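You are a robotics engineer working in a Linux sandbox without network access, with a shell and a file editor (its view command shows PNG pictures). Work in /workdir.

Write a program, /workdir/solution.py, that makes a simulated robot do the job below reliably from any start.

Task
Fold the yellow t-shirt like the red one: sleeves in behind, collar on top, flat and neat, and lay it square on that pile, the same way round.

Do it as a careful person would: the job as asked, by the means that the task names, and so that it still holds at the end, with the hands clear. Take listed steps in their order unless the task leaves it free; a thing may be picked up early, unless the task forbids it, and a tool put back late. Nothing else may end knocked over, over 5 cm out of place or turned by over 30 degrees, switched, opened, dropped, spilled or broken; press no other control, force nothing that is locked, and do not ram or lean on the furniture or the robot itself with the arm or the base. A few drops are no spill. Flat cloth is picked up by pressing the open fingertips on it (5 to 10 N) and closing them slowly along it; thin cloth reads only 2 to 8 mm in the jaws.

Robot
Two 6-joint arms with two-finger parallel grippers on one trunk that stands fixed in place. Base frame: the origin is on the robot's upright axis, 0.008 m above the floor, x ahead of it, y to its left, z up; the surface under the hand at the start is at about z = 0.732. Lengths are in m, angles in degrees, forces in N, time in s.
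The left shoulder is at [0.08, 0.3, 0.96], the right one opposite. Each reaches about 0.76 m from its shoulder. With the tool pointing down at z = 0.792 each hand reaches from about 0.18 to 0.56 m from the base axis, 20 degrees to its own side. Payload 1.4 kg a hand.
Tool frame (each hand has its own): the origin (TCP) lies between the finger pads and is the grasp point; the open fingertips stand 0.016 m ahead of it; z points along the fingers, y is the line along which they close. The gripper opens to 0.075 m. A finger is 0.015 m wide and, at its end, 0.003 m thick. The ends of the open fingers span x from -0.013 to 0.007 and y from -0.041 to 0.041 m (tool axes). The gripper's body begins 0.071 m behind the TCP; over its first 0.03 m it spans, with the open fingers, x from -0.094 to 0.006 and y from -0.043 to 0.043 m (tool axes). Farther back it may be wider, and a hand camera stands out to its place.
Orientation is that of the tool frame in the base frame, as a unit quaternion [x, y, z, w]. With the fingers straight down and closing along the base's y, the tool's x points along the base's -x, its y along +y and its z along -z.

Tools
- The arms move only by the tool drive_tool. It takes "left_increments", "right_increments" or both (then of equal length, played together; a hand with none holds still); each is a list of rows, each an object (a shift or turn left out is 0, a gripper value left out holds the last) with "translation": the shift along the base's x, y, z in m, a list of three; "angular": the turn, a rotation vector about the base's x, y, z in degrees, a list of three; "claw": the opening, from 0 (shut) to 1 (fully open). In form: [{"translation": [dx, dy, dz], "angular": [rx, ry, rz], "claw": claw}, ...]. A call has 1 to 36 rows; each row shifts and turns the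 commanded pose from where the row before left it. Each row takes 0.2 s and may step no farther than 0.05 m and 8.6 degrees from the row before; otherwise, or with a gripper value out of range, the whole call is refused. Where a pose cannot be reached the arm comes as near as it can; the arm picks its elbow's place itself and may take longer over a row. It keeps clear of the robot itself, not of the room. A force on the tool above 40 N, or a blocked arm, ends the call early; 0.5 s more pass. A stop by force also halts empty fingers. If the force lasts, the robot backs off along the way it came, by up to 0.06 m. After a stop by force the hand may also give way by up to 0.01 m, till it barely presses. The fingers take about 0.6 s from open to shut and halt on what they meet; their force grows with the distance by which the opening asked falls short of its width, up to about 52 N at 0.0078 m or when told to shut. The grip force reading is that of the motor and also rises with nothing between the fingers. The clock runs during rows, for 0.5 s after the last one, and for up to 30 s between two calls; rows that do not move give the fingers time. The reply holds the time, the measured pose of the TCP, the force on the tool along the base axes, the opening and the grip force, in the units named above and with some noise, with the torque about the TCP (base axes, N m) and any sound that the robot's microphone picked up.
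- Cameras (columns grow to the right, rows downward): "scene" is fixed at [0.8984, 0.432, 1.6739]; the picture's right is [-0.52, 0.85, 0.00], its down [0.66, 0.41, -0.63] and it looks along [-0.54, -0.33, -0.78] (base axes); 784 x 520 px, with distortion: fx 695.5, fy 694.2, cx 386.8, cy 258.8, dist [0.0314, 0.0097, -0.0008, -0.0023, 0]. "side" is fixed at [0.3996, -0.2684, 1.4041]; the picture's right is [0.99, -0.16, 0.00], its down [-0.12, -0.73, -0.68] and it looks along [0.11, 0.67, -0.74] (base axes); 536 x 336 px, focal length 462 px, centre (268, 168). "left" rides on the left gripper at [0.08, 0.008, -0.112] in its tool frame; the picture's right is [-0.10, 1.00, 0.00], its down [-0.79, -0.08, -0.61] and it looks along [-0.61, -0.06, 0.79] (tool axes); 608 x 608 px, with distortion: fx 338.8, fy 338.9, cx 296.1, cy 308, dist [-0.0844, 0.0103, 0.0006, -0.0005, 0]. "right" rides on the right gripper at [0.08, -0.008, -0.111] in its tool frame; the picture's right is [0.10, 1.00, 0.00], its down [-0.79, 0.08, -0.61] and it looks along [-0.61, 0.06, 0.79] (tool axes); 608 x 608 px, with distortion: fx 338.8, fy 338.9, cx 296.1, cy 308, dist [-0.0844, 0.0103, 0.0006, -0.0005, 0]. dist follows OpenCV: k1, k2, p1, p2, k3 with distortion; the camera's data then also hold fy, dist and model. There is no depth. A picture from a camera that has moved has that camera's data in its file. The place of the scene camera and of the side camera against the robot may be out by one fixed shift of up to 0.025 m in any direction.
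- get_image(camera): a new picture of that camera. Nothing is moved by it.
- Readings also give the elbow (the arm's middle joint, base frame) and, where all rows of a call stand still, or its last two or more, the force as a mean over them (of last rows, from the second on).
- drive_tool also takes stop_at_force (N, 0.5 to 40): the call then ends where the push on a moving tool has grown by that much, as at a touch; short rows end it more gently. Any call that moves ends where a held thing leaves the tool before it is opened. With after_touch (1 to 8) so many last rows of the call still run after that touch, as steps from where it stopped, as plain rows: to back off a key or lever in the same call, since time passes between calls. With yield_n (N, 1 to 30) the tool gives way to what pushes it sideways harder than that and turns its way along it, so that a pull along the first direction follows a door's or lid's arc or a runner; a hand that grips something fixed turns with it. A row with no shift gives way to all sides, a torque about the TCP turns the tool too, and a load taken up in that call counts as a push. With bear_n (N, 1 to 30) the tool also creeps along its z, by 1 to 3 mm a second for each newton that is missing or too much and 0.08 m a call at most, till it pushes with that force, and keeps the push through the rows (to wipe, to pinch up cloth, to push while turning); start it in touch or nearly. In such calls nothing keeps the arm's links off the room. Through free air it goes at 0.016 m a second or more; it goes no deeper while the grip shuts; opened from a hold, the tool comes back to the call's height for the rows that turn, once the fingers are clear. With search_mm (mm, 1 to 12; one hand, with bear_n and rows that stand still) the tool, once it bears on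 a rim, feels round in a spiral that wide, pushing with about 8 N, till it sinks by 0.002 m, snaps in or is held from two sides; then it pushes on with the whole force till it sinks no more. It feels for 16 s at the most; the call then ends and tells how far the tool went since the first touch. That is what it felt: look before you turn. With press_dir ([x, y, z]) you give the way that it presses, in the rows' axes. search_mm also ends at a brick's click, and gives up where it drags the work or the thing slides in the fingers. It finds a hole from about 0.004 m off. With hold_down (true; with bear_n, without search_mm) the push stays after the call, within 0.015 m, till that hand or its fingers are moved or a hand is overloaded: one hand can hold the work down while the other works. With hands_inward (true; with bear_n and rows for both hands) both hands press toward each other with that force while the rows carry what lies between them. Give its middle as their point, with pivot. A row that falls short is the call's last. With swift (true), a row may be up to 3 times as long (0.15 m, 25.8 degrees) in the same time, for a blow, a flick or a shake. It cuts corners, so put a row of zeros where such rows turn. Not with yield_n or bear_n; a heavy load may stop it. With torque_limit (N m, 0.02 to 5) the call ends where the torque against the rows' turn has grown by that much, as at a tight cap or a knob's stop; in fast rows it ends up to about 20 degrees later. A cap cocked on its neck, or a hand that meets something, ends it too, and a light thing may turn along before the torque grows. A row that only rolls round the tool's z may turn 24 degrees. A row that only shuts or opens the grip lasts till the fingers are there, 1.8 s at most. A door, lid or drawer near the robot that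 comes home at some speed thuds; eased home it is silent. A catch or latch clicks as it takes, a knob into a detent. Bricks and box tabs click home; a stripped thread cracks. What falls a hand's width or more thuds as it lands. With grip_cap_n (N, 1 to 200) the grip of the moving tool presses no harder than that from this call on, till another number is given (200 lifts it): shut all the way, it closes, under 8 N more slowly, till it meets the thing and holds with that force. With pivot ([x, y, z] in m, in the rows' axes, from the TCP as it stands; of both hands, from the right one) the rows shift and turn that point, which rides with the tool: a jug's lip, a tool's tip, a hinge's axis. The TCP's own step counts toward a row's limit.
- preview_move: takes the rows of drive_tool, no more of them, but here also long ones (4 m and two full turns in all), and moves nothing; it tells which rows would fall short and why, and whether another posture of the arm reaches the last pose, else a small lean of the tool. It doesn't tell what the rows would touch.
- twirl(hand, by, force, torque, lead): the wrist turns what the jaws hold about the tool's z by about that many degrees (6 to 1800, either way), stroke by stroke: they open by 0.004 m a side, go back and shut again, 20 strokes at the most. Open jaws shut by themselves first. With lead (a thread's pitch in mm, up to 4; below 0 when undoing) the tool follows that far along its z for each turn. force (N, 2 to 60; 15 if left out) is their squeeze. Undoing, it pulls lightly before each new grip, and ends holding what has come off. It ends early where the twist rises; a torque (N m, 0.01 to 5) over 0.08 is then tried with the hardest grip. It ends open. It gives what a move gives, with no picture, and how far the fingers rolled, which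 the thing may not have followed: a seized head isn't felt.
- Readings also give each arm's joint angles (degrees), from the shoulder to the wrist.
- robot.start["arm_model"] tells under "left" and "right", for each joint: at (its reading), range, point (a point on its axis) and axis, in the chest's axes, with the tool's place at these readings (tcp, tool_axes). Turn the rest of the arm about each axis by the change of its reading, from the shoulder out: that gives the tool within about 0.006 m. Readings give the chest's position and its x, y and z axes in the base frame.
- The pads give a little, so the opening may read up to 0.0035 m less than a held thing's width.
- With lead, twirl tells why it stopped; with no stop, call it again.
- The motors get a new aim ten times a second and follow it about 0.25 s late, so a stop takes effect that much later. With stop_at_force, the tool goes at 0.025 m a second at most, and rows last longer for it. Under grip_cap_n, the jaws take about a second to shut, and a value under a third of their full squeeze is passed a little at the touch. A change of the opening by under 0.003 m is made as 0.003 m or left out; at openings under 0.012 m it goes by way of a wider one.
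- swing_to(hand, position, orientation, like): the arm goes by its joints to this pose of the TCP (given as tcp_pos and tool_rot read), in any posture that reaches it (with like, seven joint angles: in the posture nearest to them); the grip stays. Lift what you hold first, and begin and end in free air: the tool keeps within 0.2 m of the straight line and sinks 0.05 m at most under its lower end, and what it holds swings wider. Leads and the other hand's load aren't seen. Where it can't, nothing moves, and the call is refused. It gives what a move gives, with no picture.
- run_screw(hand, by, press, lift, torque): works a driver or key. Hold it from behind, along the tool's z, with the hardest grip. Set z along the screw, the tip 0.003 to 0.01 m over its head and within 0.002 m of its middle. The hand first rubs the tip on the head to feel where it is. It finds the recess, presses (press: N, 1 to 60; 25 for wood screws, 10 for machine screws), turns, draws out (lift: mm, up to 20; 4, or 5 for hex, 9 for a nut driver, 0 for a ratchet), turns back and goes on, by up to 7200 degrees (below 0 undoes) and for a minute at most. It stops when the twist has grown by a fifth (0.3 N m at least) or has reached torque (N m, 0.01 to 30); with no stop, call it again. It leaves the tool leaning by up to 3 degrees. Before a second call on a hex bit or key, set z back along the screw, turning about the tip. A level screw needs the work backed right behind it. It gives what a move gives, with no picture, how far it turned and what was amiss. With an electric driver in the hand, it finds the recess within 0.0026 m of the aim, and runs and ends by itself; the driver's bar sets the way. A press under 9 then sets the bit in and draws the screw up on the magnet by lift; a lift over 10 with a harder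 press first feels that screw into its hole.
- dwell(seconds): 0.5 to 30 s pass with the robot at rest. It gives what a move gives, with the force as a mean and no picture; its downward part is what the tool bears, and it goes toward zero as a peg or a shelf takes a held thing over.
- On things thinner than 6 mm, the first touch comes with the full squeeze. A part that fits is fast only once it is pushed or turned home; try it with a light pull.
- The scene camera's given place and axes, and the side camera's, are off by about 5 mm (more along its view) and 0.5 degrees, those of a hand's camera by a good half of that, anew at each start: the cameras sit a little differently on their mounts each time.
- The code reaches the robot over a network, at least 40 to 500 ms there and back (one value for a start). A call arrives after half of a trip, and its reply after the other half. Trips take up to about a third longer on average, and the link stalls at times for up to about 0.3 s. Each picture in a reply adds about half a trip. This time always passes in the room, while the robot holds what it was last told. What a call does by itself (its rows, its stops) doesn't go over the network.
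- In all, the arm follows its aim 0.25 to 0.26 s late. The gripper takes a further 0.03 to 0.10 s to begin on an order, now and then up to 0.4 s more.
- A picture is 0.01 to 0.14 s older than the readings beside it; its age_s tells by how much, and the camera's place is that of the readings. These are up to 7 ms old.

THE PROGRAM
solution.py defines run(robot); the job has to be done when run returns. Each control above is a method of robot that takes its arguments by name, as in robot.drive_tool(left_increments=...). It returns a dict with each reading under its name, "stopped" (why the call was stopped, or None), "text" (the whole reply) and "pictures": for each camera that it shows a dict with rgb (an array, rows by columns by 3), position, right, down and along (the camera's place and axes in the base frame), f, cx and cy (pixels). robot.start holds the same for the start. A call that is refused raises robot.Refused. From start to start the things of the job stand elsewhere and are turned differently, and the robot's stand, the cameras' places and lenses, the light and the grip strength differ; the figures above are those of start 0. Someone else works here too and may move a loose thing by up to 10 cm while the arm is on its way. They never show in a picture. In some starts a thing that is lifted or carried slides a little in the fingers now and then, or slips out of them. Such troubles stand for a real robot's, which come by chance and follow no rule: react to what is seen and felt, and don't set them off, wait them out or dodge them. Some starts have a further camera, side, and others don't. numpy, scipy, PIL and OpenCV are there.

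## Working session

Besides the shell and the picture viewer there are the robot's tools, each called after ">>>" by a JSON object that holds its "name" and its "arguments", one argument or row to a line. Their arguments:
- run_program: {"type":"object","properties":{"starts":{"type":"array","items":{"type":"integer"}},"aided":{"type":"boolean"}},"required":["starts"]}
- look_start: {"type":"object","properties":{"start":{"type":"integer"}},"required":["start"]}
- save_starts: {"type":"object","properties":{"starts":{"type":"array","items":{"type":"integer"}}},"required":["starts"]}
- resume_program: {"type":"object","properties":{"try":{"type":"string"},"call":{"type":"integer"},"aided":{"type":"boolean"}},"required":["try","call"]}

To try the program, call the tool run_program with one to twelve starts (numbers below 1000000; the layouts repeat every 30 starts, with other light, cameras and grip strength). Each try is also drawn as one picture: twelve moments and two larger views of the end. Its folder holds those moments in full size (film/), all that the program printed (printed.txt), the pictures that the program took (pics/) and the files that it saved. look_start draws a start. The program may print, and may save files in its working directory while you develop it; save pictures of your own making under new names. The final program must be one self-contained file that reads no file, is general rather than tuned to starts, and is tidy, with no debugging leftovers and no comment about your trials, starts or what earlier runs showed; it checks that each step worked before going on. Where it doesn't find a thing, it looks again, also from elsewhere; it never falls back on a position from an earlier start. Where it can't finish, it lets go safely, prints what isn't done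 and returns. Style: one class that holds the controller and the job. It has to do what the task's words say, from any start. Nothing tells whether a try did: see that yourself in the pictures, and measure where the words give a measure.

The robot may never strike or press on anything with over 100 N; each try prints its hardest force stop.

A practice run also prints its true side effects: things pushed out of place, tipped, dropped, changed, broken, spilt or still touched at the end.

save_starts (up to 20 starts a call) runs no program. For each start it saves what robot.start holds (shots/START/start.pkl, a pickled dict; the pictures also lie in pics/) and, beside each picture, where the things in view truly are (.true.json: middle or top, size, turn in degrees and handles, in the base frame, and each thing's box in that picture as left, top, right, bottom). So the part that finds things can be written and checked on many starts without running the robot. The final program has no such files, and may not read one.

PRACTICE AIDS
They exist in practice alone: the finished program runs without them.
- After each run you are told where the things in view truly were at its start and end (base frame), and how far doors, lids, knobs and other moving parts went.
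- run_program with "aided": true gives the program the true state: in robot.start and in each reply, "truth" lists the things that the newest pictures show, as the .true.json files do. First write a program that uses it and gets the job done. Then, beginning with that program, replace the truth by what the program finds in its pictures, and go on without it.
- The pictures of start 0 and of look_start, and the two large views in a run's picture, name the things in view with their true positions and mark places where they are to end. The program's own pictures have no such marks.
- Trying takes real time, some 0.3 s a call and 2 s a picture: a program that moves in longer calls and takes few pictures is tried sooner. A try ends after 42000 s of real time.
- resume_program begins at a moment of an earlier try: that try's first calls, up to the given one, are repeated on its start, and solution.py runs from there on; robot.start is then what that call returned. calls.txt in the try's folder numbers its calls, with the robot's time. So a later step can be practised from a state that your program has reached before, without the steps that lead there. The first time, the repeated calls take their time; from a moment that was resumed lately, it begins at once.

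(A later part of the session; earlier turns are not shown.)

View /workdir/pics/m.png

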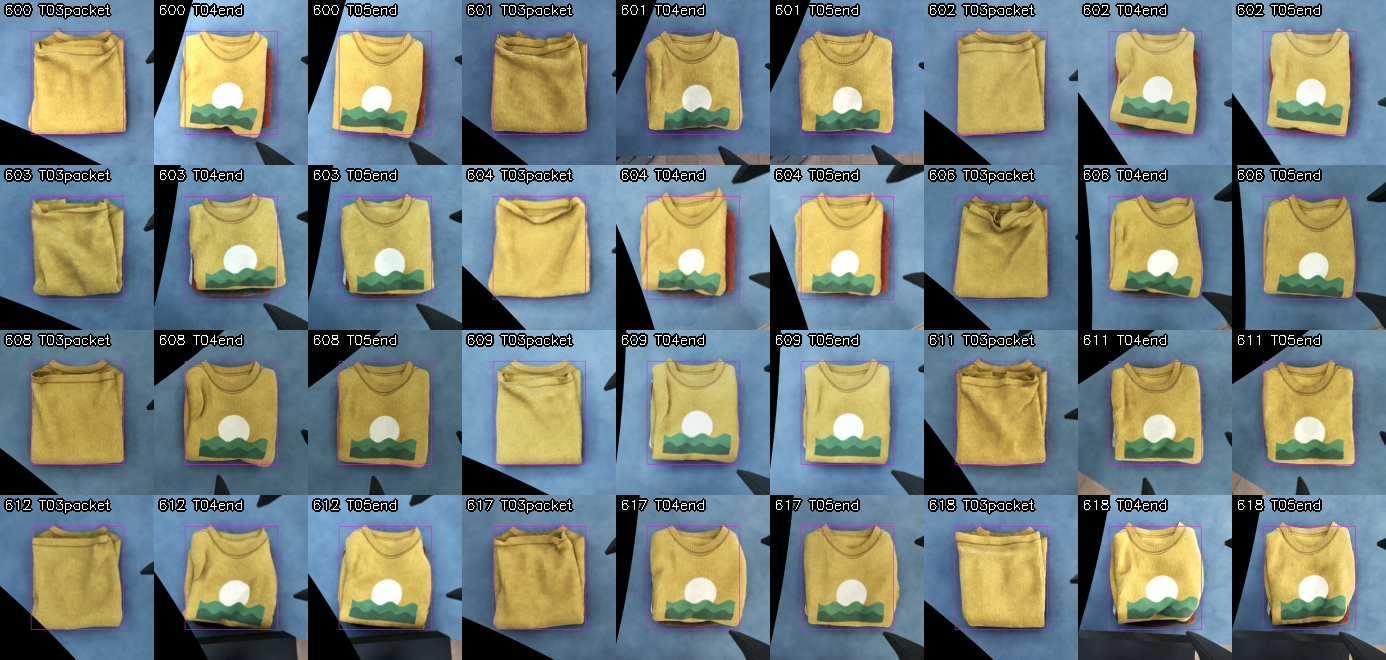

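```bash
cd /workdir && cat mk.sh && wc -l src/*.py && cat src/a_head.py src/b_1vision.py
```

```text
cd /workdir; cat src/a_head.py $(ls src/b_*.py 2>/dev/null) src/dev.py exp.py > solution.py; python3 -c "import solution"; date
  468 src/a_head.py
  185 src/b_1vision.py
  111 src/b_2hands.py
  280 src/b_3job.py
   88 src/dev.py
 1132 total
"""Folds a t-shirt that lies back up and lays it on a pile of folded ones."""
import re
from contextlib import suppress
from itertools import product
from types import SimpleNamespace as Record

import cv2
import numpy as np
from scipy.ndimage import map_coordinates
from scipy.optimize import minimize
from scipy.spatial.transform import Rotation

UP = np.array([0.0, 0.0, 1.0])
SIDE = {"left": 1, "right": -1}
OTHER = {"left": "right", "right": "left"}

OPEN = 0.075                                        # widest opening of the jaws
TIP = np.array([-0.003, 0.0, 0.016])                # between the fingertips, tool frame
CAMERA = np.array([0.083, 0.0, -0.127])             # from the fingertips, tool axes
STIFFNESS = np.array([80.0, 80, 80, 10, 10, 10])    # of the joints, N m / rad
STICTION = np.radians([0.13, 0.38, 0.38, 0.2, 0.25, 0.25])
TRUNK_EDGE = np.array([0.095, 0.0, -0.065])         # its upper front edge, from an arm's first joint
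HAND_BALLS = np.array([[0.085, 0, -0.135, 0.032], [-0.045, 0.02, -0.105, 0.04], [-0.045, -0.02, -0.105, 0.04],
                       [0, 0, -0.147, 0.06], [0, 0, -0.04, 0.032]])     # from the fingertips, with radius
LEANS = sorted(product(range(-32, 61, 4), (0, -8, 8)), key=lambda lean: abs(lean[0]) + 2 * abs(lean[1]))
# What is fitted for each arm: joint zeros, sags, shift of the arm, shift and turn of its camera.
FIT_SPREAD = [0.01] * 3 + [0.05, 0.03, 0.035] + [0.002] * 3 + [0.03] * 3 + [0.003, 0.003, 0.006] + [0.005] * 3

FOLD_INSET = 0.006                                  # of a side's fold line, from the pile's half width
HEM_CLEAR = 0.236                                   # least x at which both hands can take the hem
HEM_BITE = 0.021                                    # how much of the hem is pinched
HEM_SHORT = 0.028                                   # the hem is laid so far short of the collar's end
HEM_SHIFT = 0.004                                   # and so far to the left
GRIP_AHEAD = 0.026                                  # of the packet's middle, where its weight balances
GRIP_DEPTH = 0.048                                  # how far the fingers go in over the packet's side
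GAPE = 0.062                                        # their opening meanwhile
LANDING = np.array([0.003, 0.008, 0.069])          # of the fingertips, from their place on a packet on the table
# The packet's way across the pile. Each waypoint: to the right of the landing place and above it, in lengths of
# what hangs from the fingers; the hand's lean (see flipped); the share of its twist.
APPROACH = ((-0.63, 0.35, 0.4, 0),)
TURN_OVER = ((0, 0.58, 0.3, 0), (0.7, 0.74, 0.2, 0.5), (1.07, 0.87, 0.05, 1), (0.96, 0.78, -0.25, 0.85),
             (0.66, 0.57, -0.45, 0.5))
LAY_DOWN = ((0.4, 0.3, -0.73, 0.17), (0.2, 0.1, -0.93, 0), (0, 0, -1, 0))

PACKET_RIM = 0.015                                  # height of the folded shirt's outline
PILE_RIM = 0.035                                    # height of the top shirt's outline
PILE_TOP = 0.041
CELL = 0.002                                        # of the top-down map
MAP_X, MAP_Y = np.meshgrid(np.arange(0.9, 0.08, -CELL), np.arange(0.7, -0.8, -CELL), indexing="ij")


def heading(degrees):
    return np.array([np.cos(np.radians(degrees)), np.sin(np.radians(degrees)), 0.0])


def bearing(vector):
    return np.degrees(np.arctan2(vector[1], vector[0]))


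def wrap(degrees):
    return (degrees + 180) % 360 - 180


def attitude(yaw, pitch=0.0, roll=0.0):
    """Fingers down, hand facing yaw; they lean ahead by pitch and to its left by roll."""
    return Rotation.from_euler("ZXY", [yaw, roll, -pitch], degrees=True).as_matrix() * [-1, 1, -1]


def flipped(yaw, skew, dip, lean):
    """The hand on a packet that lies to its left (lean 1), hangs from it (0) or lies to its right (-1)."""
    return Rotation.from_euler("Z", yaw, degrees=True).as_matrix() @ Rotation.from_euler(
        "XYX", [90 * lean, -skew, -dip * lean], degrees=True).as_matrix() * [-1, 1, -1]


def turn(rotvec):
    return cv2.Rodrigues(np.asarray(rotvec, float))[0]


def turn_between(start, end):
    return Rotation.from_matrix(end @ start.T).as_rotvec()


def pose(tip, axes, width, press=0.0, rows=1):
    """A waypoint: true fingertip place, tool axes, opening, downward push in N, fewest rows."""
    return Record(tip=np.array(tip, float), axes=axes, width=width, press=press, rows=rows)


def frame(origin, yaw):
    """A level frame: u runs along yaw (hem to collar), v to the left of it."""
    return Record(origin=np.array(origin, float), yaw=yaw, axes=np.array([heading(yaw), heading(yaw + 90), UP]))


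def spot(within, u, v, z=0.0):
    return within.origin + np.array([u, v, z]) @ within.axes


def local(within, points):
    return ((points - within.origin) @ within.axes[:2].T).T


def map_distance(point):
    return np.hypot(MAP_X - point[0], MAP_Y - point[1])


class ShirtFolder:
    def __init__(self, robot):
        self.robot = robot
        self.reading = robot.start
        self.table = 0.74
        self.bare_table = np.zeros(MAP_X.shape, np.uint8)
        self.table_top = self.cloth = self.shirt = self.cut = self.pile = None
        self.arms = {hand: self.build_arm(hand) for hand in SIDE}
        for hand in SIDE:
            self.resync(hand)

    # ------------------------------------------------------------------ kinematics

    def build_arm(self, hand):
        model = self.robot.start["arm_model"][hand]
        chest = np.array(self.robot.start["chest position"])
        used = [i for i, axis in enumerate(model["axis"]) if np.linalg.norm(axis) > 0.5]
        axis = np.array(model["axis"])[used]
        axes = Rotation.from_matrix(np.array(model["tool_axes"]).T).as_matrix()
        return Record(used=used, at=np.radians(model["at"])[used], range=np.radians(model["range"])[used],
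                      point=np.array(model["point"])[used] + chest,
                      axis=axis / np.linalg.norm(axis, axis=1)[:, None],
                      tip=np.array(model["tcp"]) + chest + axes @ TIP, axes=axes,
                      fit=np.zeros(18), way=np.zeros(6), width=OPEN, adrift=False)

    def joints(self, hand):
        return np.radians(self.reading[hand + "_joint angles"])[self.arms[hand].used]

    def forward(self, hand, q):
        """Fingertip, tool axes, Jacobian at the fingertip and the joints' places."""
        arm = self.arms[hand]
        rot, shift, points, axes = np.eye(3), np.zeros(3), np.zeros((6, 3)), np.zeros((6, 3))
        for i in range(6):
            points[i], axes[i] = rot @ arm.point[i] + shift, rot @ arm.axis[i]
            rot = rot @ turn(arm.axis[i] * (q[i] - arm.at[i]))
            shift = points[i] - rot @ arm.point[i]
        tip = rot @ arm.tip + shift
        return tip, rot @ arm.axes, np.vstack([np.cross(axes, tip - points).T, axes.T]), points

    def inverse(self, hand, tip, axes, q=None):
        """True joint angles for a true pose, and whether they reach it."""
        arm = self.arms[hand]
        tip = tip - arm.fit[9:12]
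        if q is None:
            swing = np.radians(bearing(tip - arm.point[0])) * arm.axis[0, 2]
            q = np.r_[swing, np.radians([35, 90, 40, 90, 0])]
        weight = np.array([1, 1, 1, 0.2, 0.2, 0.2])
        for _ in range(25):
            at, at_axes, jacobian, _ = self.forward(hand, q)
            error = np.r_[tip - at, turn_between(at_axes, axes)] * weight
            if np.linalg.norm(error) < 2e-4:
                return q, True
            jacobian = jacobian * weight[:, None]
            step = np.linalg.solve(jacobian.T @ jacobian + 1e-4 * np.eye(6), jacobian.T @ error)
            q = np.clip(q + step * min(1, 0.5 / np.abs(step).max()), *arm.range.T)
        return q, False

    def error_terms(self, hand, q):
        """Maps six zero errors and three sags under gravity to the joints' errors."""
        tip, _, jacobian, points = self.forward(hand, q)
        masses = np.array([1.0, 0.6, 0.4, 0.4, 0.6])
        centres = np.vstack([points[2:], (tip + points[5]) / 2])
        terms = np.eye(6, 9)
        for j in (1, 2, 3):
            lever = masses[j - 1:] @ (centres[j - 1:] - points[j])
            terms[j, 5 + j] = np.cross(lever, -9.8 * UP) @ jacobian[3:, j]
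        return terms

    def joint_error(self, hand, q):
        return self.error_terms(hand, q) @ self.arms[hand].fit[:9]

    def twist_terms(self, hand, q, point):
        """Maps the joints' errors and a shift of the arm to the shift and turn of a point on the tool."""
        _, _, jacobian, points = self.forward(hand, q)
        by_joint = np.vstack([np.cross(jacobian[3:].T, point - points).T, jacobian[3:]])
        return np.c_[by_joint @ self.error_terms(hand, q), np.eye(6, 3)]

    def true_pose(self, hand):
        axes = Rotation.from_quat(self.reading[hand + "_tool_rot"]).as_matrix()
        tip = self.reading[hand + "_tcp_pos"] + axes @ TIP
        twist = self.twist_terms(hand, self.joints(hand), tip) @ self.arms[hand].fit[:12]
        return pose(tip + twist[:3], turn(twist[3:]) @ axes, self.arms[hand].width)

    def comfortable(self, hand, tip, axes):
        """Whether a pose is reached well inside the joints' ranges and clear of the trunk."""
        arm = self.arms[hand]
        if np.linalg.norm(tip - 0.18 * axes[:, 2] - arm.point[0]) > 0.57:
            return False
        q, reached = self.inverse(hand, tip, axes)
        q = q - self.joint_error(hand, q)
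        low, high = arm.range.T + np.radians([[5, 5, 22, 5, 12, 4], [-5, -5, -12, -4, -12, -4]])
        if not reached or np.any(q < low) or np.any(q > high):
            return False
        tip, axes = self.forward(hand, q)[:2]
        balls = tip + HAND_BALLS[:, :3] @ axes.T - arm.point[0]
        from_trunk = np.linalg.norm(np.maximum(balls - TRUNK_EDGE, 0)[:, ::2], axis=1)
        from_shoulder = np.linalg.norm(balls[:, :2], axis=1)
        return bool(np.all(from_trunk > HAND_BALLS[:, 3]) and np.all(from_shoulder > 2.8 * HAND_BALLS[:, 3]))

    # ---------------------------------------------------------------------- motion

    def resync(self, hand, way=0.0):
        """Works the commanded pose out from the measured one, which lags by friction the way the joints went."""
        arm, q = self.arms[hand], self.joints(hand)
        lag = self.forward(hand, q)[2] @ (STICTION * way)
        arm.command = (self.reading[hand + "_tcp_pos"] + lag[:3],
                       turn(lag[3:]) @ Rotation.from_quat(self.reading[hand + "_tool_rot"]).as_matrix())
        arm.goal, arm.q, arm.way = self.true_pose(hand), q + self.joint_error(hand, q), way

    def anchor(self, hand):
        """Gives the commanded pose outright, so that the robot's and this program's agree exactly."""
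        arm = self.arms[hand]
        with suppress(self.robot.Refused):
            self.reading = self.robot.swing_to(
                hand=hand, position=arm.command[0].tolist(), like=list(self.reading[hand + "_joint angles"]),
                orientation=Rotation.from_matrix(arm.command[1]).as_quat().tolist())
            arm.adrift = False

    def row_to(self, hand, goal):
        """One row toward a true pose, allowing for joint errors, friction and the push asked."""
        arm = self.arms[hand]
        q, _ = self.inverse(hand, goal.tip, goal.axes, arm.q)
        arm.way = np.clip(arm.way + (q - arm.q) / np.radians(0.4), -1, 1)
        tip, axes, jacobian, _ = self.forward(hand, q)
        aim = q - self.joint_error(hand, q) + STICTION * arm.way - goal.press * jacobian[2] / STIFFNESS
        aim_tip, aim_axes = self.forward(hand, aim)[:2]
        axes = aim_axes @ axes.T @ goal.axes
        tcp = goal.tip - arm.fit[9:12] + aim_tip - tip - axes @ TIP
        shift, spin = tcp - arm.command[0], turn_between(arm.command[1], axes)
        shift *= min(1, 0.0495 / (np.linalg.norm(shift) + 1e-9))
        spin *= min(1, np.radians(8.5) / (np.linalg.norm(spin) + 1e-9))
        row = {"translation": shift.tolist(), "angular": np.degrees(spin).tolist()}
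        if goal.width != arm.width:
            row["claw"] = float(np.clip(goal.width / OPEN, 0, 1))
        arm.command = (arm.command[0] + shift, turn(spin) @ arm.command[1])
        arm.q, arm.goal, arm.width, goal.way = q, goal, goal.width, arm.way
        return row

    def move(self, paths, step=0.035, patience=0):
        """Plays a list of waypoints for each hand named; False at a stop or after more short rows than patience."""
        goals = {hand: [self.arms[hand].goal] for hand in paths}
        for ends in zip(*paths.values()):
            starts = [part[-1] for part in goals.values()]
            spins = [turn_between(a.axes, b.axes) for a, b in zip(starts, ends)]
            count = int(np.ceil(max(max(np.linalg.norm(b.tip - a.tip) / step, np.degrees(np.linalg.norm(s)) / 7.5,
                                        b.rows) for a, b, s in zip(starts, ends, spins))))
            for part, a, b, spin in zip(goals.values(), starts, ends, spins):
                part += [pose(a.tip + t * (b.tip - a.tip), turn(t * spin) @ a.axes, a.width + t * (b.width - a.width),
                              a.press + t * (b.press - a.press)) for t in np.linspace(0, 1, count + 1)[1:]]
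        first, total = 1, max(map(len, goals.values()))
        while first < total:
            self.reading = self.robot.drive_tool(**{
                hand + "_increments": [self.row_to(hand, goal) for goal in part[first:first + 36]]
                for hand, part in goals.items()})
            stopped = self.reading["stopped"]
            if not stopped and "out of reach" not in self.reading["text"]:
                first += 36
                continue
            row = re.search(r"row (\d+)", self.reading["text"])
            first = min(total, first + (max(1, int(row[1])) if row else 36))
            for hand, part in goals.items():
                self.arms[hand].width, self.arms[hand].adrift = part[first - 1].width, True
                self.resync(hand, 0.0 if stopped else part[first - 1].way)
            if stopped or not patience:
                return False
            patience -= 1
        return True

    def travel(self, goals):
        """Takes hands to poses through free air, their joints turning evenly."""
        paths = {}
        for hand, goal in goals.items():
            arm = self.arms[hand]
            paths[hand] = []
            for q in np.linspace(arm.q, self.inverse(hand, goal.tip, goal.axes)[0], 5)[1:-1]:
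                tip, axes = self.forward(hand, q)[:2]
                tip = tip + arm.fit[9:12]
                tip[2] = max(tip[2], min(arm.goal.tip[2], goal.tip[2]))
                paths[hand].append(pose(tip, axes, goal.width))
            paths[hand].append(goal)
        arrived = self.move(paths, step=0.045)
< truncated lines 294-385 >
...core[a, b - 1:b + 2]))
                found.append((i + half, j + half, i + half + a + da - search, j + half + b + db - search))
        found = np.array(found).reshape(-1, 4)
        if len(found) < 7:
            return found[:0]
        warp, agree = cv2.findHomography(found[:, :2], found[:, 2:], cv2.RANSAC, 1.0)
        if warp is None or agree.sum() < 7:
            return found[:0]
        found = found[agree[:, 0] > 0]
        return found[np.linspace(0, len(found) - 1, min(len(found), 24)).astype(int)]

    def match_views(self, views, search):
        """Pairs of sight lines, in their cameras' axes, that meet on the table."""
        grains = [self.table_grain(view) for view in views]
        indices, rays = [np.zeros((0, 2), int)], [np.zeros((0, 2, 3))]
        for i in range(len(views)):
            for j in range(i):
                found = self.match_grain(grains[i], grains[j], search)
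                pair = []
                for k, cells in ((i, found[:, :2]), (j, found[:, 2:])):
                    place, axes = self.camera_pose(views[k])
                    pair.append((self.places(cells) - place) @ axes)
                indices.append(np.tile([i, j], (len(found), 1)))
                rays.append(np.stack(pair, 1))
        return np.vstack(indices), np.vstack(rays)

    def places(self, cells):
        """Places on the table of map cells given as rows of (row, column)."""
        return np.c_[[MAP_X[0, 0], MAP_Y[0, 0]] - cells * CELL, np.full(len(cells), self.table)]

    def adjust(self, views, matches, touches=()):
        """Fits both arms' errors and the table's height to matched sight lines and touches."""
        indices, rays = matches
        spread = np.r_[FIT_SPREAD, FIT_SPREAD, 0.03]
        prior = np.r_[np.zeros(36), self.table]
        ahead = {}
        for hand, arm in self.arms.items():
            tip = arm.point[0] + [0.32, 0, -0.1]
            ahead[hand] = self.twist_terms(hand, self.inverse(hand, tip, attitude(0))[0], tip)[:3]

        def misfit(values):
            self.arms["left"].fit, self.arms["right"].fit, self.table = values[:18], values[18:36], values[36]
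            places, axes = (np.array(part)[indices] for part in zip(*map(self.camera_pose, views)))
            sight = np.einsum("nkij,nkj->nki", axes, rays)
            height = places[..., 2:] - self.table
            hits = places[..., :2] - sight[..., :2] * height / sight[..., 2:]
            felt = [(z + terms @ self.arms[hand].fit[:12] - self.table) / 0.0001 for hand, z, terms in touches]
            tips_off = np.ravel([ahead[hand] @ arm.fit[:12] for hand, arm in self.arms.items()])
            return np.r_[((hits[:, 0] - hits[:, 1]) / height.sum(1)).ravel() / 0.002,
                         felt, 8 * tips_off / 0.003, 8 * (values - prior) / spread]

        values = np.r_[self.arms["left"].fit, self.arms["right"].fit, self.table]
        for _ in range(8):
            rest = misfit(values)
            slope = np.array([(misfit(values + 1e-6 * unit) - rest) / 1e-6 for unit in np.eye(37)]).T
            weight = np.where(np.arange(len(rest)) < 2 * len(rays), 1 / np.sqrt(1 + rest ** 2), 1)
            values = values - np.linalg.solve(slope.T @ (slope * weight[:, None]), slope.T @ (weight * rest))
        return np.median(np.abs(misfit(values)[:2 * len(rays)])) if len(rays) else np.inf

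    def look(self, x=0.28, y=0.21, z=1.06, yaw=-25, pitch=18, roll=0):
        """Pictures from both hands: the left one at this pose, the right one at its mirror image."""
        goals = {hand: pose([x, s * y, z], attitude(s * yaw, pitch, s * roll), OPEN) for hand, s in SIDE.items()}
        if not self.travel(goals):
            for hand, goal in goals.items():
                self.travel({hand: goal})
        self.rest()
        return [self.picture(hand) for hand in SIDE]

    def calibrate(self):
        """Finds how far the arms' readings are off, from the table's mottle in several views."""
        views = []
        for where in ((0.30, 0.30, 0.99, -65, 5, 0), (0.36, 0.17, 0.93, -20, 0, 10), (0.42, 0.13, 0.98, -10, 20, 0),
                      (0.42, 0.28, 0.92, 0, 15, -20), (0.30, 0.30, 0.98, 60, 0, 0), (0.30, 0.17, 0.98, 35, 10, -15),
                      (0.25, 0.20, 1.02, -15, 8, 0), ()):
            views += self.look(*where)
        for search in (28, 6):
            matches = self.match_views(views, search)
            self.adjust(views, matches)
        bare = np.max([self.table_grain(view)[1] for view in views], 0) > 0.95
        bare = self.places(np.argwhere(cv2.erode(bare.astype(np.uint8), np.ones((5, 5)))))
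        touches = []
        for hand, arm in self.arms.items():
            away = np.linalg.norm((bare - arm.point[0])[:, :2], axis=1)
            cost = np.abs(away - 0.38) + 0.1 * np.abs(bare[:, 1] - 0.2 * SIDE[hand]) + (bare[:, 0] < 0.29)
            touches += self.touch_table(hand, bare[cost.argmin()])
            self.step_aside(hand)
        quality = self.adjust(views, matches, touches)
        for hand, arm in self.arms.items():
            arm.goal = self.true_pose(hand)
        self.note("cal", quality, self.table, [t[1] for t in touches])
        return views

    # -------------------------------------------------------------- finding things

    @staticmethod
    def largest(mask, convex=False):
        """A mask's largest patch, with its holes or all its hollows filled."""
        mask = cv2.morphologyEx(mask.astype(np.uint8), cv2.MORPH_OPEN, np.ones((3, 3)))
        outlines = sorted(cv2.findContours(mask, cv2.RETR_EXTERNAL, cv2.CHAIN_APPROX_NONE)[0], key=cv2.contourArea)
        mask[:] = 0
        for outline in outlines[-1:]:
            cv2.fillPoly(mask, [cv2.convexHull(outline) if convex else outline], 1)
        return mask

    def map_table(self, views, within=True):
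        """Adds the bare table that the views show to the area in which things are looked for."""
        seen = sum(self.from_above(view, self.colours(view).table.astype(np.float32), self.table) for view in views)
        self.bare_table |= self.largest((seen > min(1.5, len(views) / 2)) & within)
        self.table_top = cv2.dilate(self.largest(self.bare_table, convex=True), np.ones((21, 21)))

    def patch(self, views, colour, height):
        """Map mask of the largest patch of a colour that lies so high above the table."""
        votes = 0
        for view in views:
            masks = self.colours(view)
            vote = getattr(masks, colour).astype(np.float32) - masks.table
            slant = map_distance(view.place) / (view.place[2] - self.table)
            votes = votes + self.from_above(view, vote, self.table + height) / (1 + slant ** 2) ** 2
        return self.largest(votes * self.table_top > 0.02)

    def unmoved(self, hand, colour, mask, place, radius, allowed=0.05):
        """Whether a new picture shows a patch of colour, round a place, where its mask has it."""
        view = self.picture(hand)
        masks = self.colours(view)
        seen = self.from_above(view, getattr(masks, colour).astype(np.float32) - masks.table, place[2])
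        seen *= self.table_top * (map_distance(place) < radius)
        margin = cv2.getStructuringElement(cv2.MORPH_ELLIPSE, (11, 11))
        wrong = np.where(seen > 0, seen * (1 - cv2.dilate(mask, margin)), -seen * cv2.erode(mask, margin))
        self.note("WRONG", int(1000 * wrong.sum() / (np.abs(seen).sum() + 1)))
        return wrong.sum() <= allowed * np.abs(seen).sum()

    def rim(self, mask):
        return self.places(np.argwhere(mask > cv2.erode(mask, np.ones((3, 3)))))

    @staticmethod
    def on_map(image, points):
        """An image's values at places of the map."""
        cells = ([MAP_X[0, 0], MAP_Y[0, 0]] - points[:, :2]) / CELL
        return map_coordinates(image.astype(np.float32), cells.T, order=1, mode="nearest")

    def measure_shirt(self, mask):
        """The open shirt's frame, from the middle of its hem, and its measures."""
        points = self.places(np.argwhere(mask))
        centre = points.mean(0)

        def symmetry(yaw):
            across = heading(yaw + 90)
            return self.on_map(mask, points[::7] - 2 * np.outer((points[::7] - centre) @ across, across)).mean()

        yaw = max(np.arange(-90, 90, 3), key=symmetry)
        yaw = max(yaw + np.arange(-2, 2.1, 0.25), key=symmetry)
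        u, v = local(frame(centre, yaw), points)
        if u[np.abs(v).argmax()] < 0:
            yaw, u, v = wrap(yaw + 180), -u, -v
        hem = np.percentile(u, 0.2)
        u, v = u - hem, np.abs(v)
        half = np.percentile(v[u < 0.3 * u.max()], 99.5)
        cuff = np.array([[u[i], v[i]] for i in (np.argmax(v - u - (v < half + 0.02)), np.argmax(v + 0.3 * u))])
        return frame(centre + hem * heading(yaw), yaw), Record(length=u.max(), half=half, cuff=cuff,
                                                               symmetry=symmetry(yaw))

    def follow(self, shirt, known, mask):
        """The frame in which a known part of the outline, (u, v), best fits a mask, and the misfit."""
        edge = mask > cv2.erode(mask, np.ones((3, 3)))
        away = np.minimum(cv2.distanceTransform((~edge).astype(np.uint8), cv2.DIST_L2, 5) * CELL, 0.012)
        found = []
        for yaw in shirt.yaw + np.arange(-40, 41, 2):
            cells = np.round(-known.T @ frame(shirt.origin, yaw).axes[:2, :2] / CELL).astype(int)
            corner = cells.min(0)
            stencil = np.zeros(cells.max(0) - corner + 1, np.float32)
            np.add.at(stencil, tuple((cells - corner).T), 1 / len(cells))
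            misfit, _, at, _ = cv2.minMaxLoc(cv2.matchTemplate(away, stencil, cv2.TM_CCORR))
            found.append((misfit, *self.places(np.array([at[::-1] - corner]))[0, :2], yaw))
        start = np.array(min(found)[1:])

        def misfit(values):
            guess = frame([*values[:2], self.table], values[2])
            return self.on_map(away, guess.origin + known.T @ guess.axes[:2]).mean()

        best = minimize(misfit, start, method="Nelder-Mead",
                        options={"initial_simplex": start + np.eye(4, 3) * [CELL, CELL, 1], "maxiter": 50})
        return frame([*best.x[:2], self.table], best.x[2]), best.fun

    @staticmethod
    def box(points, yaw):
        """The tightest rectangle round points, turned within 45 degrees of yaw: its middle frame, with size."""
        centre, _, angle = cv2.minAreaRect(points[:, :2].astype(np.float32))
        middle = frame([*centre, points[0, 2]], yaw + (angle - yaw + 45) % 90 - 45)
        middle.size = np.ptp(local(middle, points), axis=1)
        return middle

    def measure_pile(self, views):
        """The top shirt's middle frame, with its size and mask, or None where it isn't seen."""
        mask = self.largest(self.patch(views, "red", PILE_RIM), convex=True)
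        if mask.sum() * CELL ** 2 < 0.008:
            return None
        points = self.places(np.argwhere(mask))
        red = np.max([self.on_map(self.from_above(view, self.colours(view).red.astype(np.float32),
                                                  self.table + PILE_RIM), points) for view in views], 0)
        # The print lies away from the collar, and the shoulders leave the corners beside it empty.
        to_collar = np.average(points, 0, red) + self.box(points, 0).origin - 2 * points.mean(0)
        pile = self.box(points, bearing(to_collar))
        length, width = pile.size
        pile.mask, pile.whole = mask, len(points) * CELL ** 2 > 0.87 * length * width and length > width > 0.8 * length
        return pile

    def look_down(self, point, first_swing=0):
        """A picture from the right hand, taken from as straight above a point as the arm allows."""
        outward = bearing(point - self.arms["right"].point[0])
        swings = sorted(range(-90, 91, 30), key=lambda swing: abs(swing - first_swing))
        for tilt, far, swing in product((0, 7, 14, 21, 30, 40), (0.37, 0.33), swings):
            lean = turn(np.radians(tilt) * heading(outward - 90))
            axes = lean @ attitude(outward + swing, -14)
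            tip = point + far * lean @ UP - axes @ CAMERA
            if self.comfortable("right", tip, axes):
                self.travel({"right": pose(tip, axes, OPEN)})
                break
        self.rest()
        self.views = [self.picture("right")]
        self.map_table(self.views, map_distance(point) < 0.2)
        return self.views

    def find_pile(self):
        """Takes a close look at the pile, and looks round for it if it isn't where it was last seen."""
        for swing in (0, 60, -60, 0):
            self.pile = self.pile or self.measure_pile(self.look(0.3, 0.32, 1.04, 20 + swing / 2, 12))
            if self.pile:
                self.pile = self.measure_pile(self.look_down(spot(self.pile, 0, 0, PILE_RIM), swing))
            if self.pile and self.pile.whole:
                return
            self.note("PILE again", self.pile and self.pile.size)
        raise RuntimeError("the pile can't be made out")

    def survey(self):
        """Maps the yellow cloth; if hardly any is seen, from other places too."""
        views = []
        for where in ((), (0.36, 0.2, 1.04, -10, 22), (0.3, 0.32, 1.04, 20, 12)):
            views += self.look(*where)
            self.views = views
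            self.cloth = self.patch(views, "yellow", 0.004)
            if self.cloth.sum() * CELL ** 2 > 0.015:
                return
        raise RuntimeError("the yellow shirt isn't to be seen")

    def find_shirt(self):
        self.survey()
        for x in (0.24, 0.36, None):
            self.shirt, self.cut = self.measure_shirt(self.cloth)
            self.note("SHIRT", round(self.cut.symmetry, 3), round(self.cut.length, 3))
            if self.cut.symmetry > 0.93:
                return
            if x:
                self.cloth = self.patch(self.look(x, 0.3, 1.04, -45, 18) + self.look(x, 0.15, 1.04, 0, 18), "yellow", 0.004)
        raise RuntimeError("the yellow shirt doesn't lie spread out")

    def track(self, known):
        """Finds the shirt's frame anew by a part of its outline, (u, v), that hasn't changed shape."""
        self.survey()
        self.shirt, misfit = self.follow(self.shirt, known, self.cloth)
        self.note("follow", self.shirt.origin, self.shirt.yaw, misfit)

    def outline(self):
        return local(self.shirt, self.rim(self.cloth))

    def measure_packet(self, point, yaw):
        """The middle frame, with size, of the folded shirt near a point at the height of its outline."""
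        for swing in (0, 60, -60):
            self.cloth = self.patch(self.look_down(point, swing), "yellow", point[2] - self.table)
            if self.cloth.sum() * CELL ** 2 < 0.01:
                self.survey()
            packet = self.box(self.rim(self.cloth), yaw)
            if np.linalg.norm(local(packet, point)) < 0.035:
                break
            point = np.r_[packet.origin[:2], point[2]]
        return packet
```

```bash
cd /workdir && cat src/b_2hands.py
```

```text
    # -------------------------------------------------------------- handling cloth

    def reach(self, hand, tip, axes, width, press=0.0, rows=1):
        """A waypoint whose tool leans as little as it takes for the arm to get there."""
        outward = bearing(tip - self.arms[hand].point[0])
        leant = (turn(np.radians(lean * heading(outward - 90) + roll * heading(outward))) @ axes for lean, roll in LEANS)
        return pose(tip, next((it for it in leant if self.comfortable(hand, tip, it)), axes), width, press, rows)

    def holding(self, hand, thickness=0.0005):
        return self.reading[hand + "_grip_width"] > thickness

    def plan_grip(self, hand, edge, inward, bite, end, spin=0, pitches=range(-20, 46, 5), facing=None):
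        """The best way to pinch an edge and take it to end, the hand turning by spin; or None."""
        inner = edge + bite * heading(inward)
        width = bite + 0.016
        facing = bearing(edge - self.arms[hand].point[0]) / 2 if facing is None else facing
        yaw = facing + min(wrap(inward + 90 - facing), wrap(inward - 90 - facing), key=abs)
        best = None
        for pitch in sorted(pitches, key=abs):
            if best and abs(pitch) >= best.cost:
                break
            if not all(self.comfortable(hand, at, attitude(yaw, pitch))
                       for at in (inner, inner - width / 2 * heading(inward), inner + 0.04 * UP)):
                continue
            leans = sorted((abs(pitch) + 1.5 * abs(p - pitch) + 1.2 * abs(r), p, r)
                           for p in pitches for r in range(-30, 31, 10))
            lean = next((it for it in leans if self.comfortable(hand, end, attitude(yaw + spin, *it[1:]))), None)
            if lean is None:
                break
            if not best or lean[0] < best.cost:
                best = Record(hand=hand, inner=inner, inward=heading(inward), width=width, cost=lean[0],
                              first=np.array([yaw, pitch, 0.0]), last=np.array([yaw + spin, *lean[1:]]))
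        return best

    def pinch(self, grips, press):
        """One finger stands on the cloth while the other sweeps its edge up against it; True if all hands hold."""
        wide, shut = {}, {}
        for grip in grips:
            axes = attitude(*grip.first)
            shut[grip.hand] = grip.inner + 0.009 * abs(axes[2, 0]) * UP
            wide[grip.hand] = pose(shut[grip.hand] - grip.width / 2 * grip.inward, axes, grip.width)
        for hand in SIDE.keys() - wide.keys():
            self.step_aside(hand)
        high, near = ({hand: self.reach(hand, at.tip + z * UP, at.axes, at.width, rows=3) for hand, at in wide.items()}
                      for z in (0.07, 0.032))
        if (self.travel(high) and self.move({hand: [at] for hand, at in near.items()})
                and all(self.unmoved(hand, "yellow", self.cloth, at + 0.003 * UP, 0.06) for hand, at in shut.items())):
            paths = {}
            for hand, at in wide.items():
                off = (near[hand].tip - self.true_pose(hand).tip) * [1, 1, 0]
                low = shut[hand] + off
                paths[hand] = [pose(at.tip + off + 0.008 * UP, at.axes, at.width, rows=2),
                               pose(at.tip + off, at.axes, at.width, press, rows=3),
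                               pose(low, at.axes, 0, press, rows=6), pose(low, at.axes, 0, rows=3),
                               pose(low + 0.018 * UP, at.axes, 0, rows=2)]
            held = self.move(paths) and all(map(self.holding, wide))
            self.note("PINCH", *["%.1f" % (1000 * self.reading[hand + "_grip_width"]) for hand in wide])
            self.seen("shut", *wide)
            if held:
                return True
            self.move({hand: [pose(shut[hand] + 0.006 * UP, at.axes, self.arms[hand].width),
                              pose(at.tip + 0.006 * UP, at.axes, at.width, rows=3)] for hand, at in wide.items()},
                      patience=4)
        self.move({hand: [at] for hand, at in high.items()}, patience=4)
        return False

    def arc(self, grip, start, end, height):
        """Eight waypoints that turn a pinched edge over."""
        path = []
        for angle in np.linspace(0, np.pi, 9)[1:]:
            share = (1 - np.cos(angle)) / 2
            axes = attitude(*grip.first + min(1, 1.3 * share) * (grip.last - grip.first))
            tip = start + share * (end - start)
            tip[2] += (self.table + height - tip[2]) * np.sin(angle)
            path.append(self.reach(grip.hand, tip, axes, 0))
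        return path

    def let_go(self, hands, ahead):
        """Opens while moving on, so that the trailing finger strokes the pinched edge flat."""
        self.move({hand: [self.reach(hand, self.arms[hand].goal.tip + far * ahead + high * UP,
                                     self.arms[hand].goal.axes, 0.024, rows=2)
                          for far, high in ((0.01, 0), (0.035, 0.004), (0.035, 0.06))] for hand in hands}, patience=6)

    def jaw(self, lower, axes, width, press=0.0, rows=3):
        """A waypoint of the right hand, lying on its side, by the place of its lower fingertip."""
        return self.reach("right", lower + width / 2 * axes[:, 1] * np.sign(axes[2, 1]), axes, width, press, rows)

    def pat(self, packet):
        """Flattens the shirt on the pile with the right hand's fingertips."""
        by_shoulder = np.linalg.norm(local(packet, self.arms["right"].point[0])) < 0.27
        axes = attitude(packet.yaw, -22 if by_shoulder else 0)
        path = [self.reach("right", spot(packet, u, v, PILE_TOP + z), axes, 0.05, press, rows)
                for u, v in product((0.054, -0.008, -0.07), (0.045, -0.045))
                for z, press, rows in ((0.062, 0, 2), (0.007, 7, 4), (0.007, 7, 2), (0.062, 0, 3))]
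        if self.travel({"right": path[0]}):
            self.move({"right": path[1:]}, patience=8)

    def withdraw(self):
        """Sets down whatever is still held, and takes both hands clear."""
        for hand, arm in self.arms.items():
            with suppress(self.robot.Refused):
                at = arm.goal
                if not arm.width and self.holding(hand):
                    low = np.r_[at.tip[:2], min(at.tip[2], self.table + 0.07)]
                    self.move({hand: [self.reach(hand, low, at.axes, width, rows=3) for width in (0, 0.04)]}, patience=8)
                high = np.r_[at.tip[:2], max(at.tip[2], self.table + 0.14)]
                self.move({hand: [self.reach(hand, high, at.axes, max(arm.width, 0.04))]}, patience=4)
        for hand in SIDE:
            with suppress(self.robot.Refused):
                self.step_aside(hand)
```

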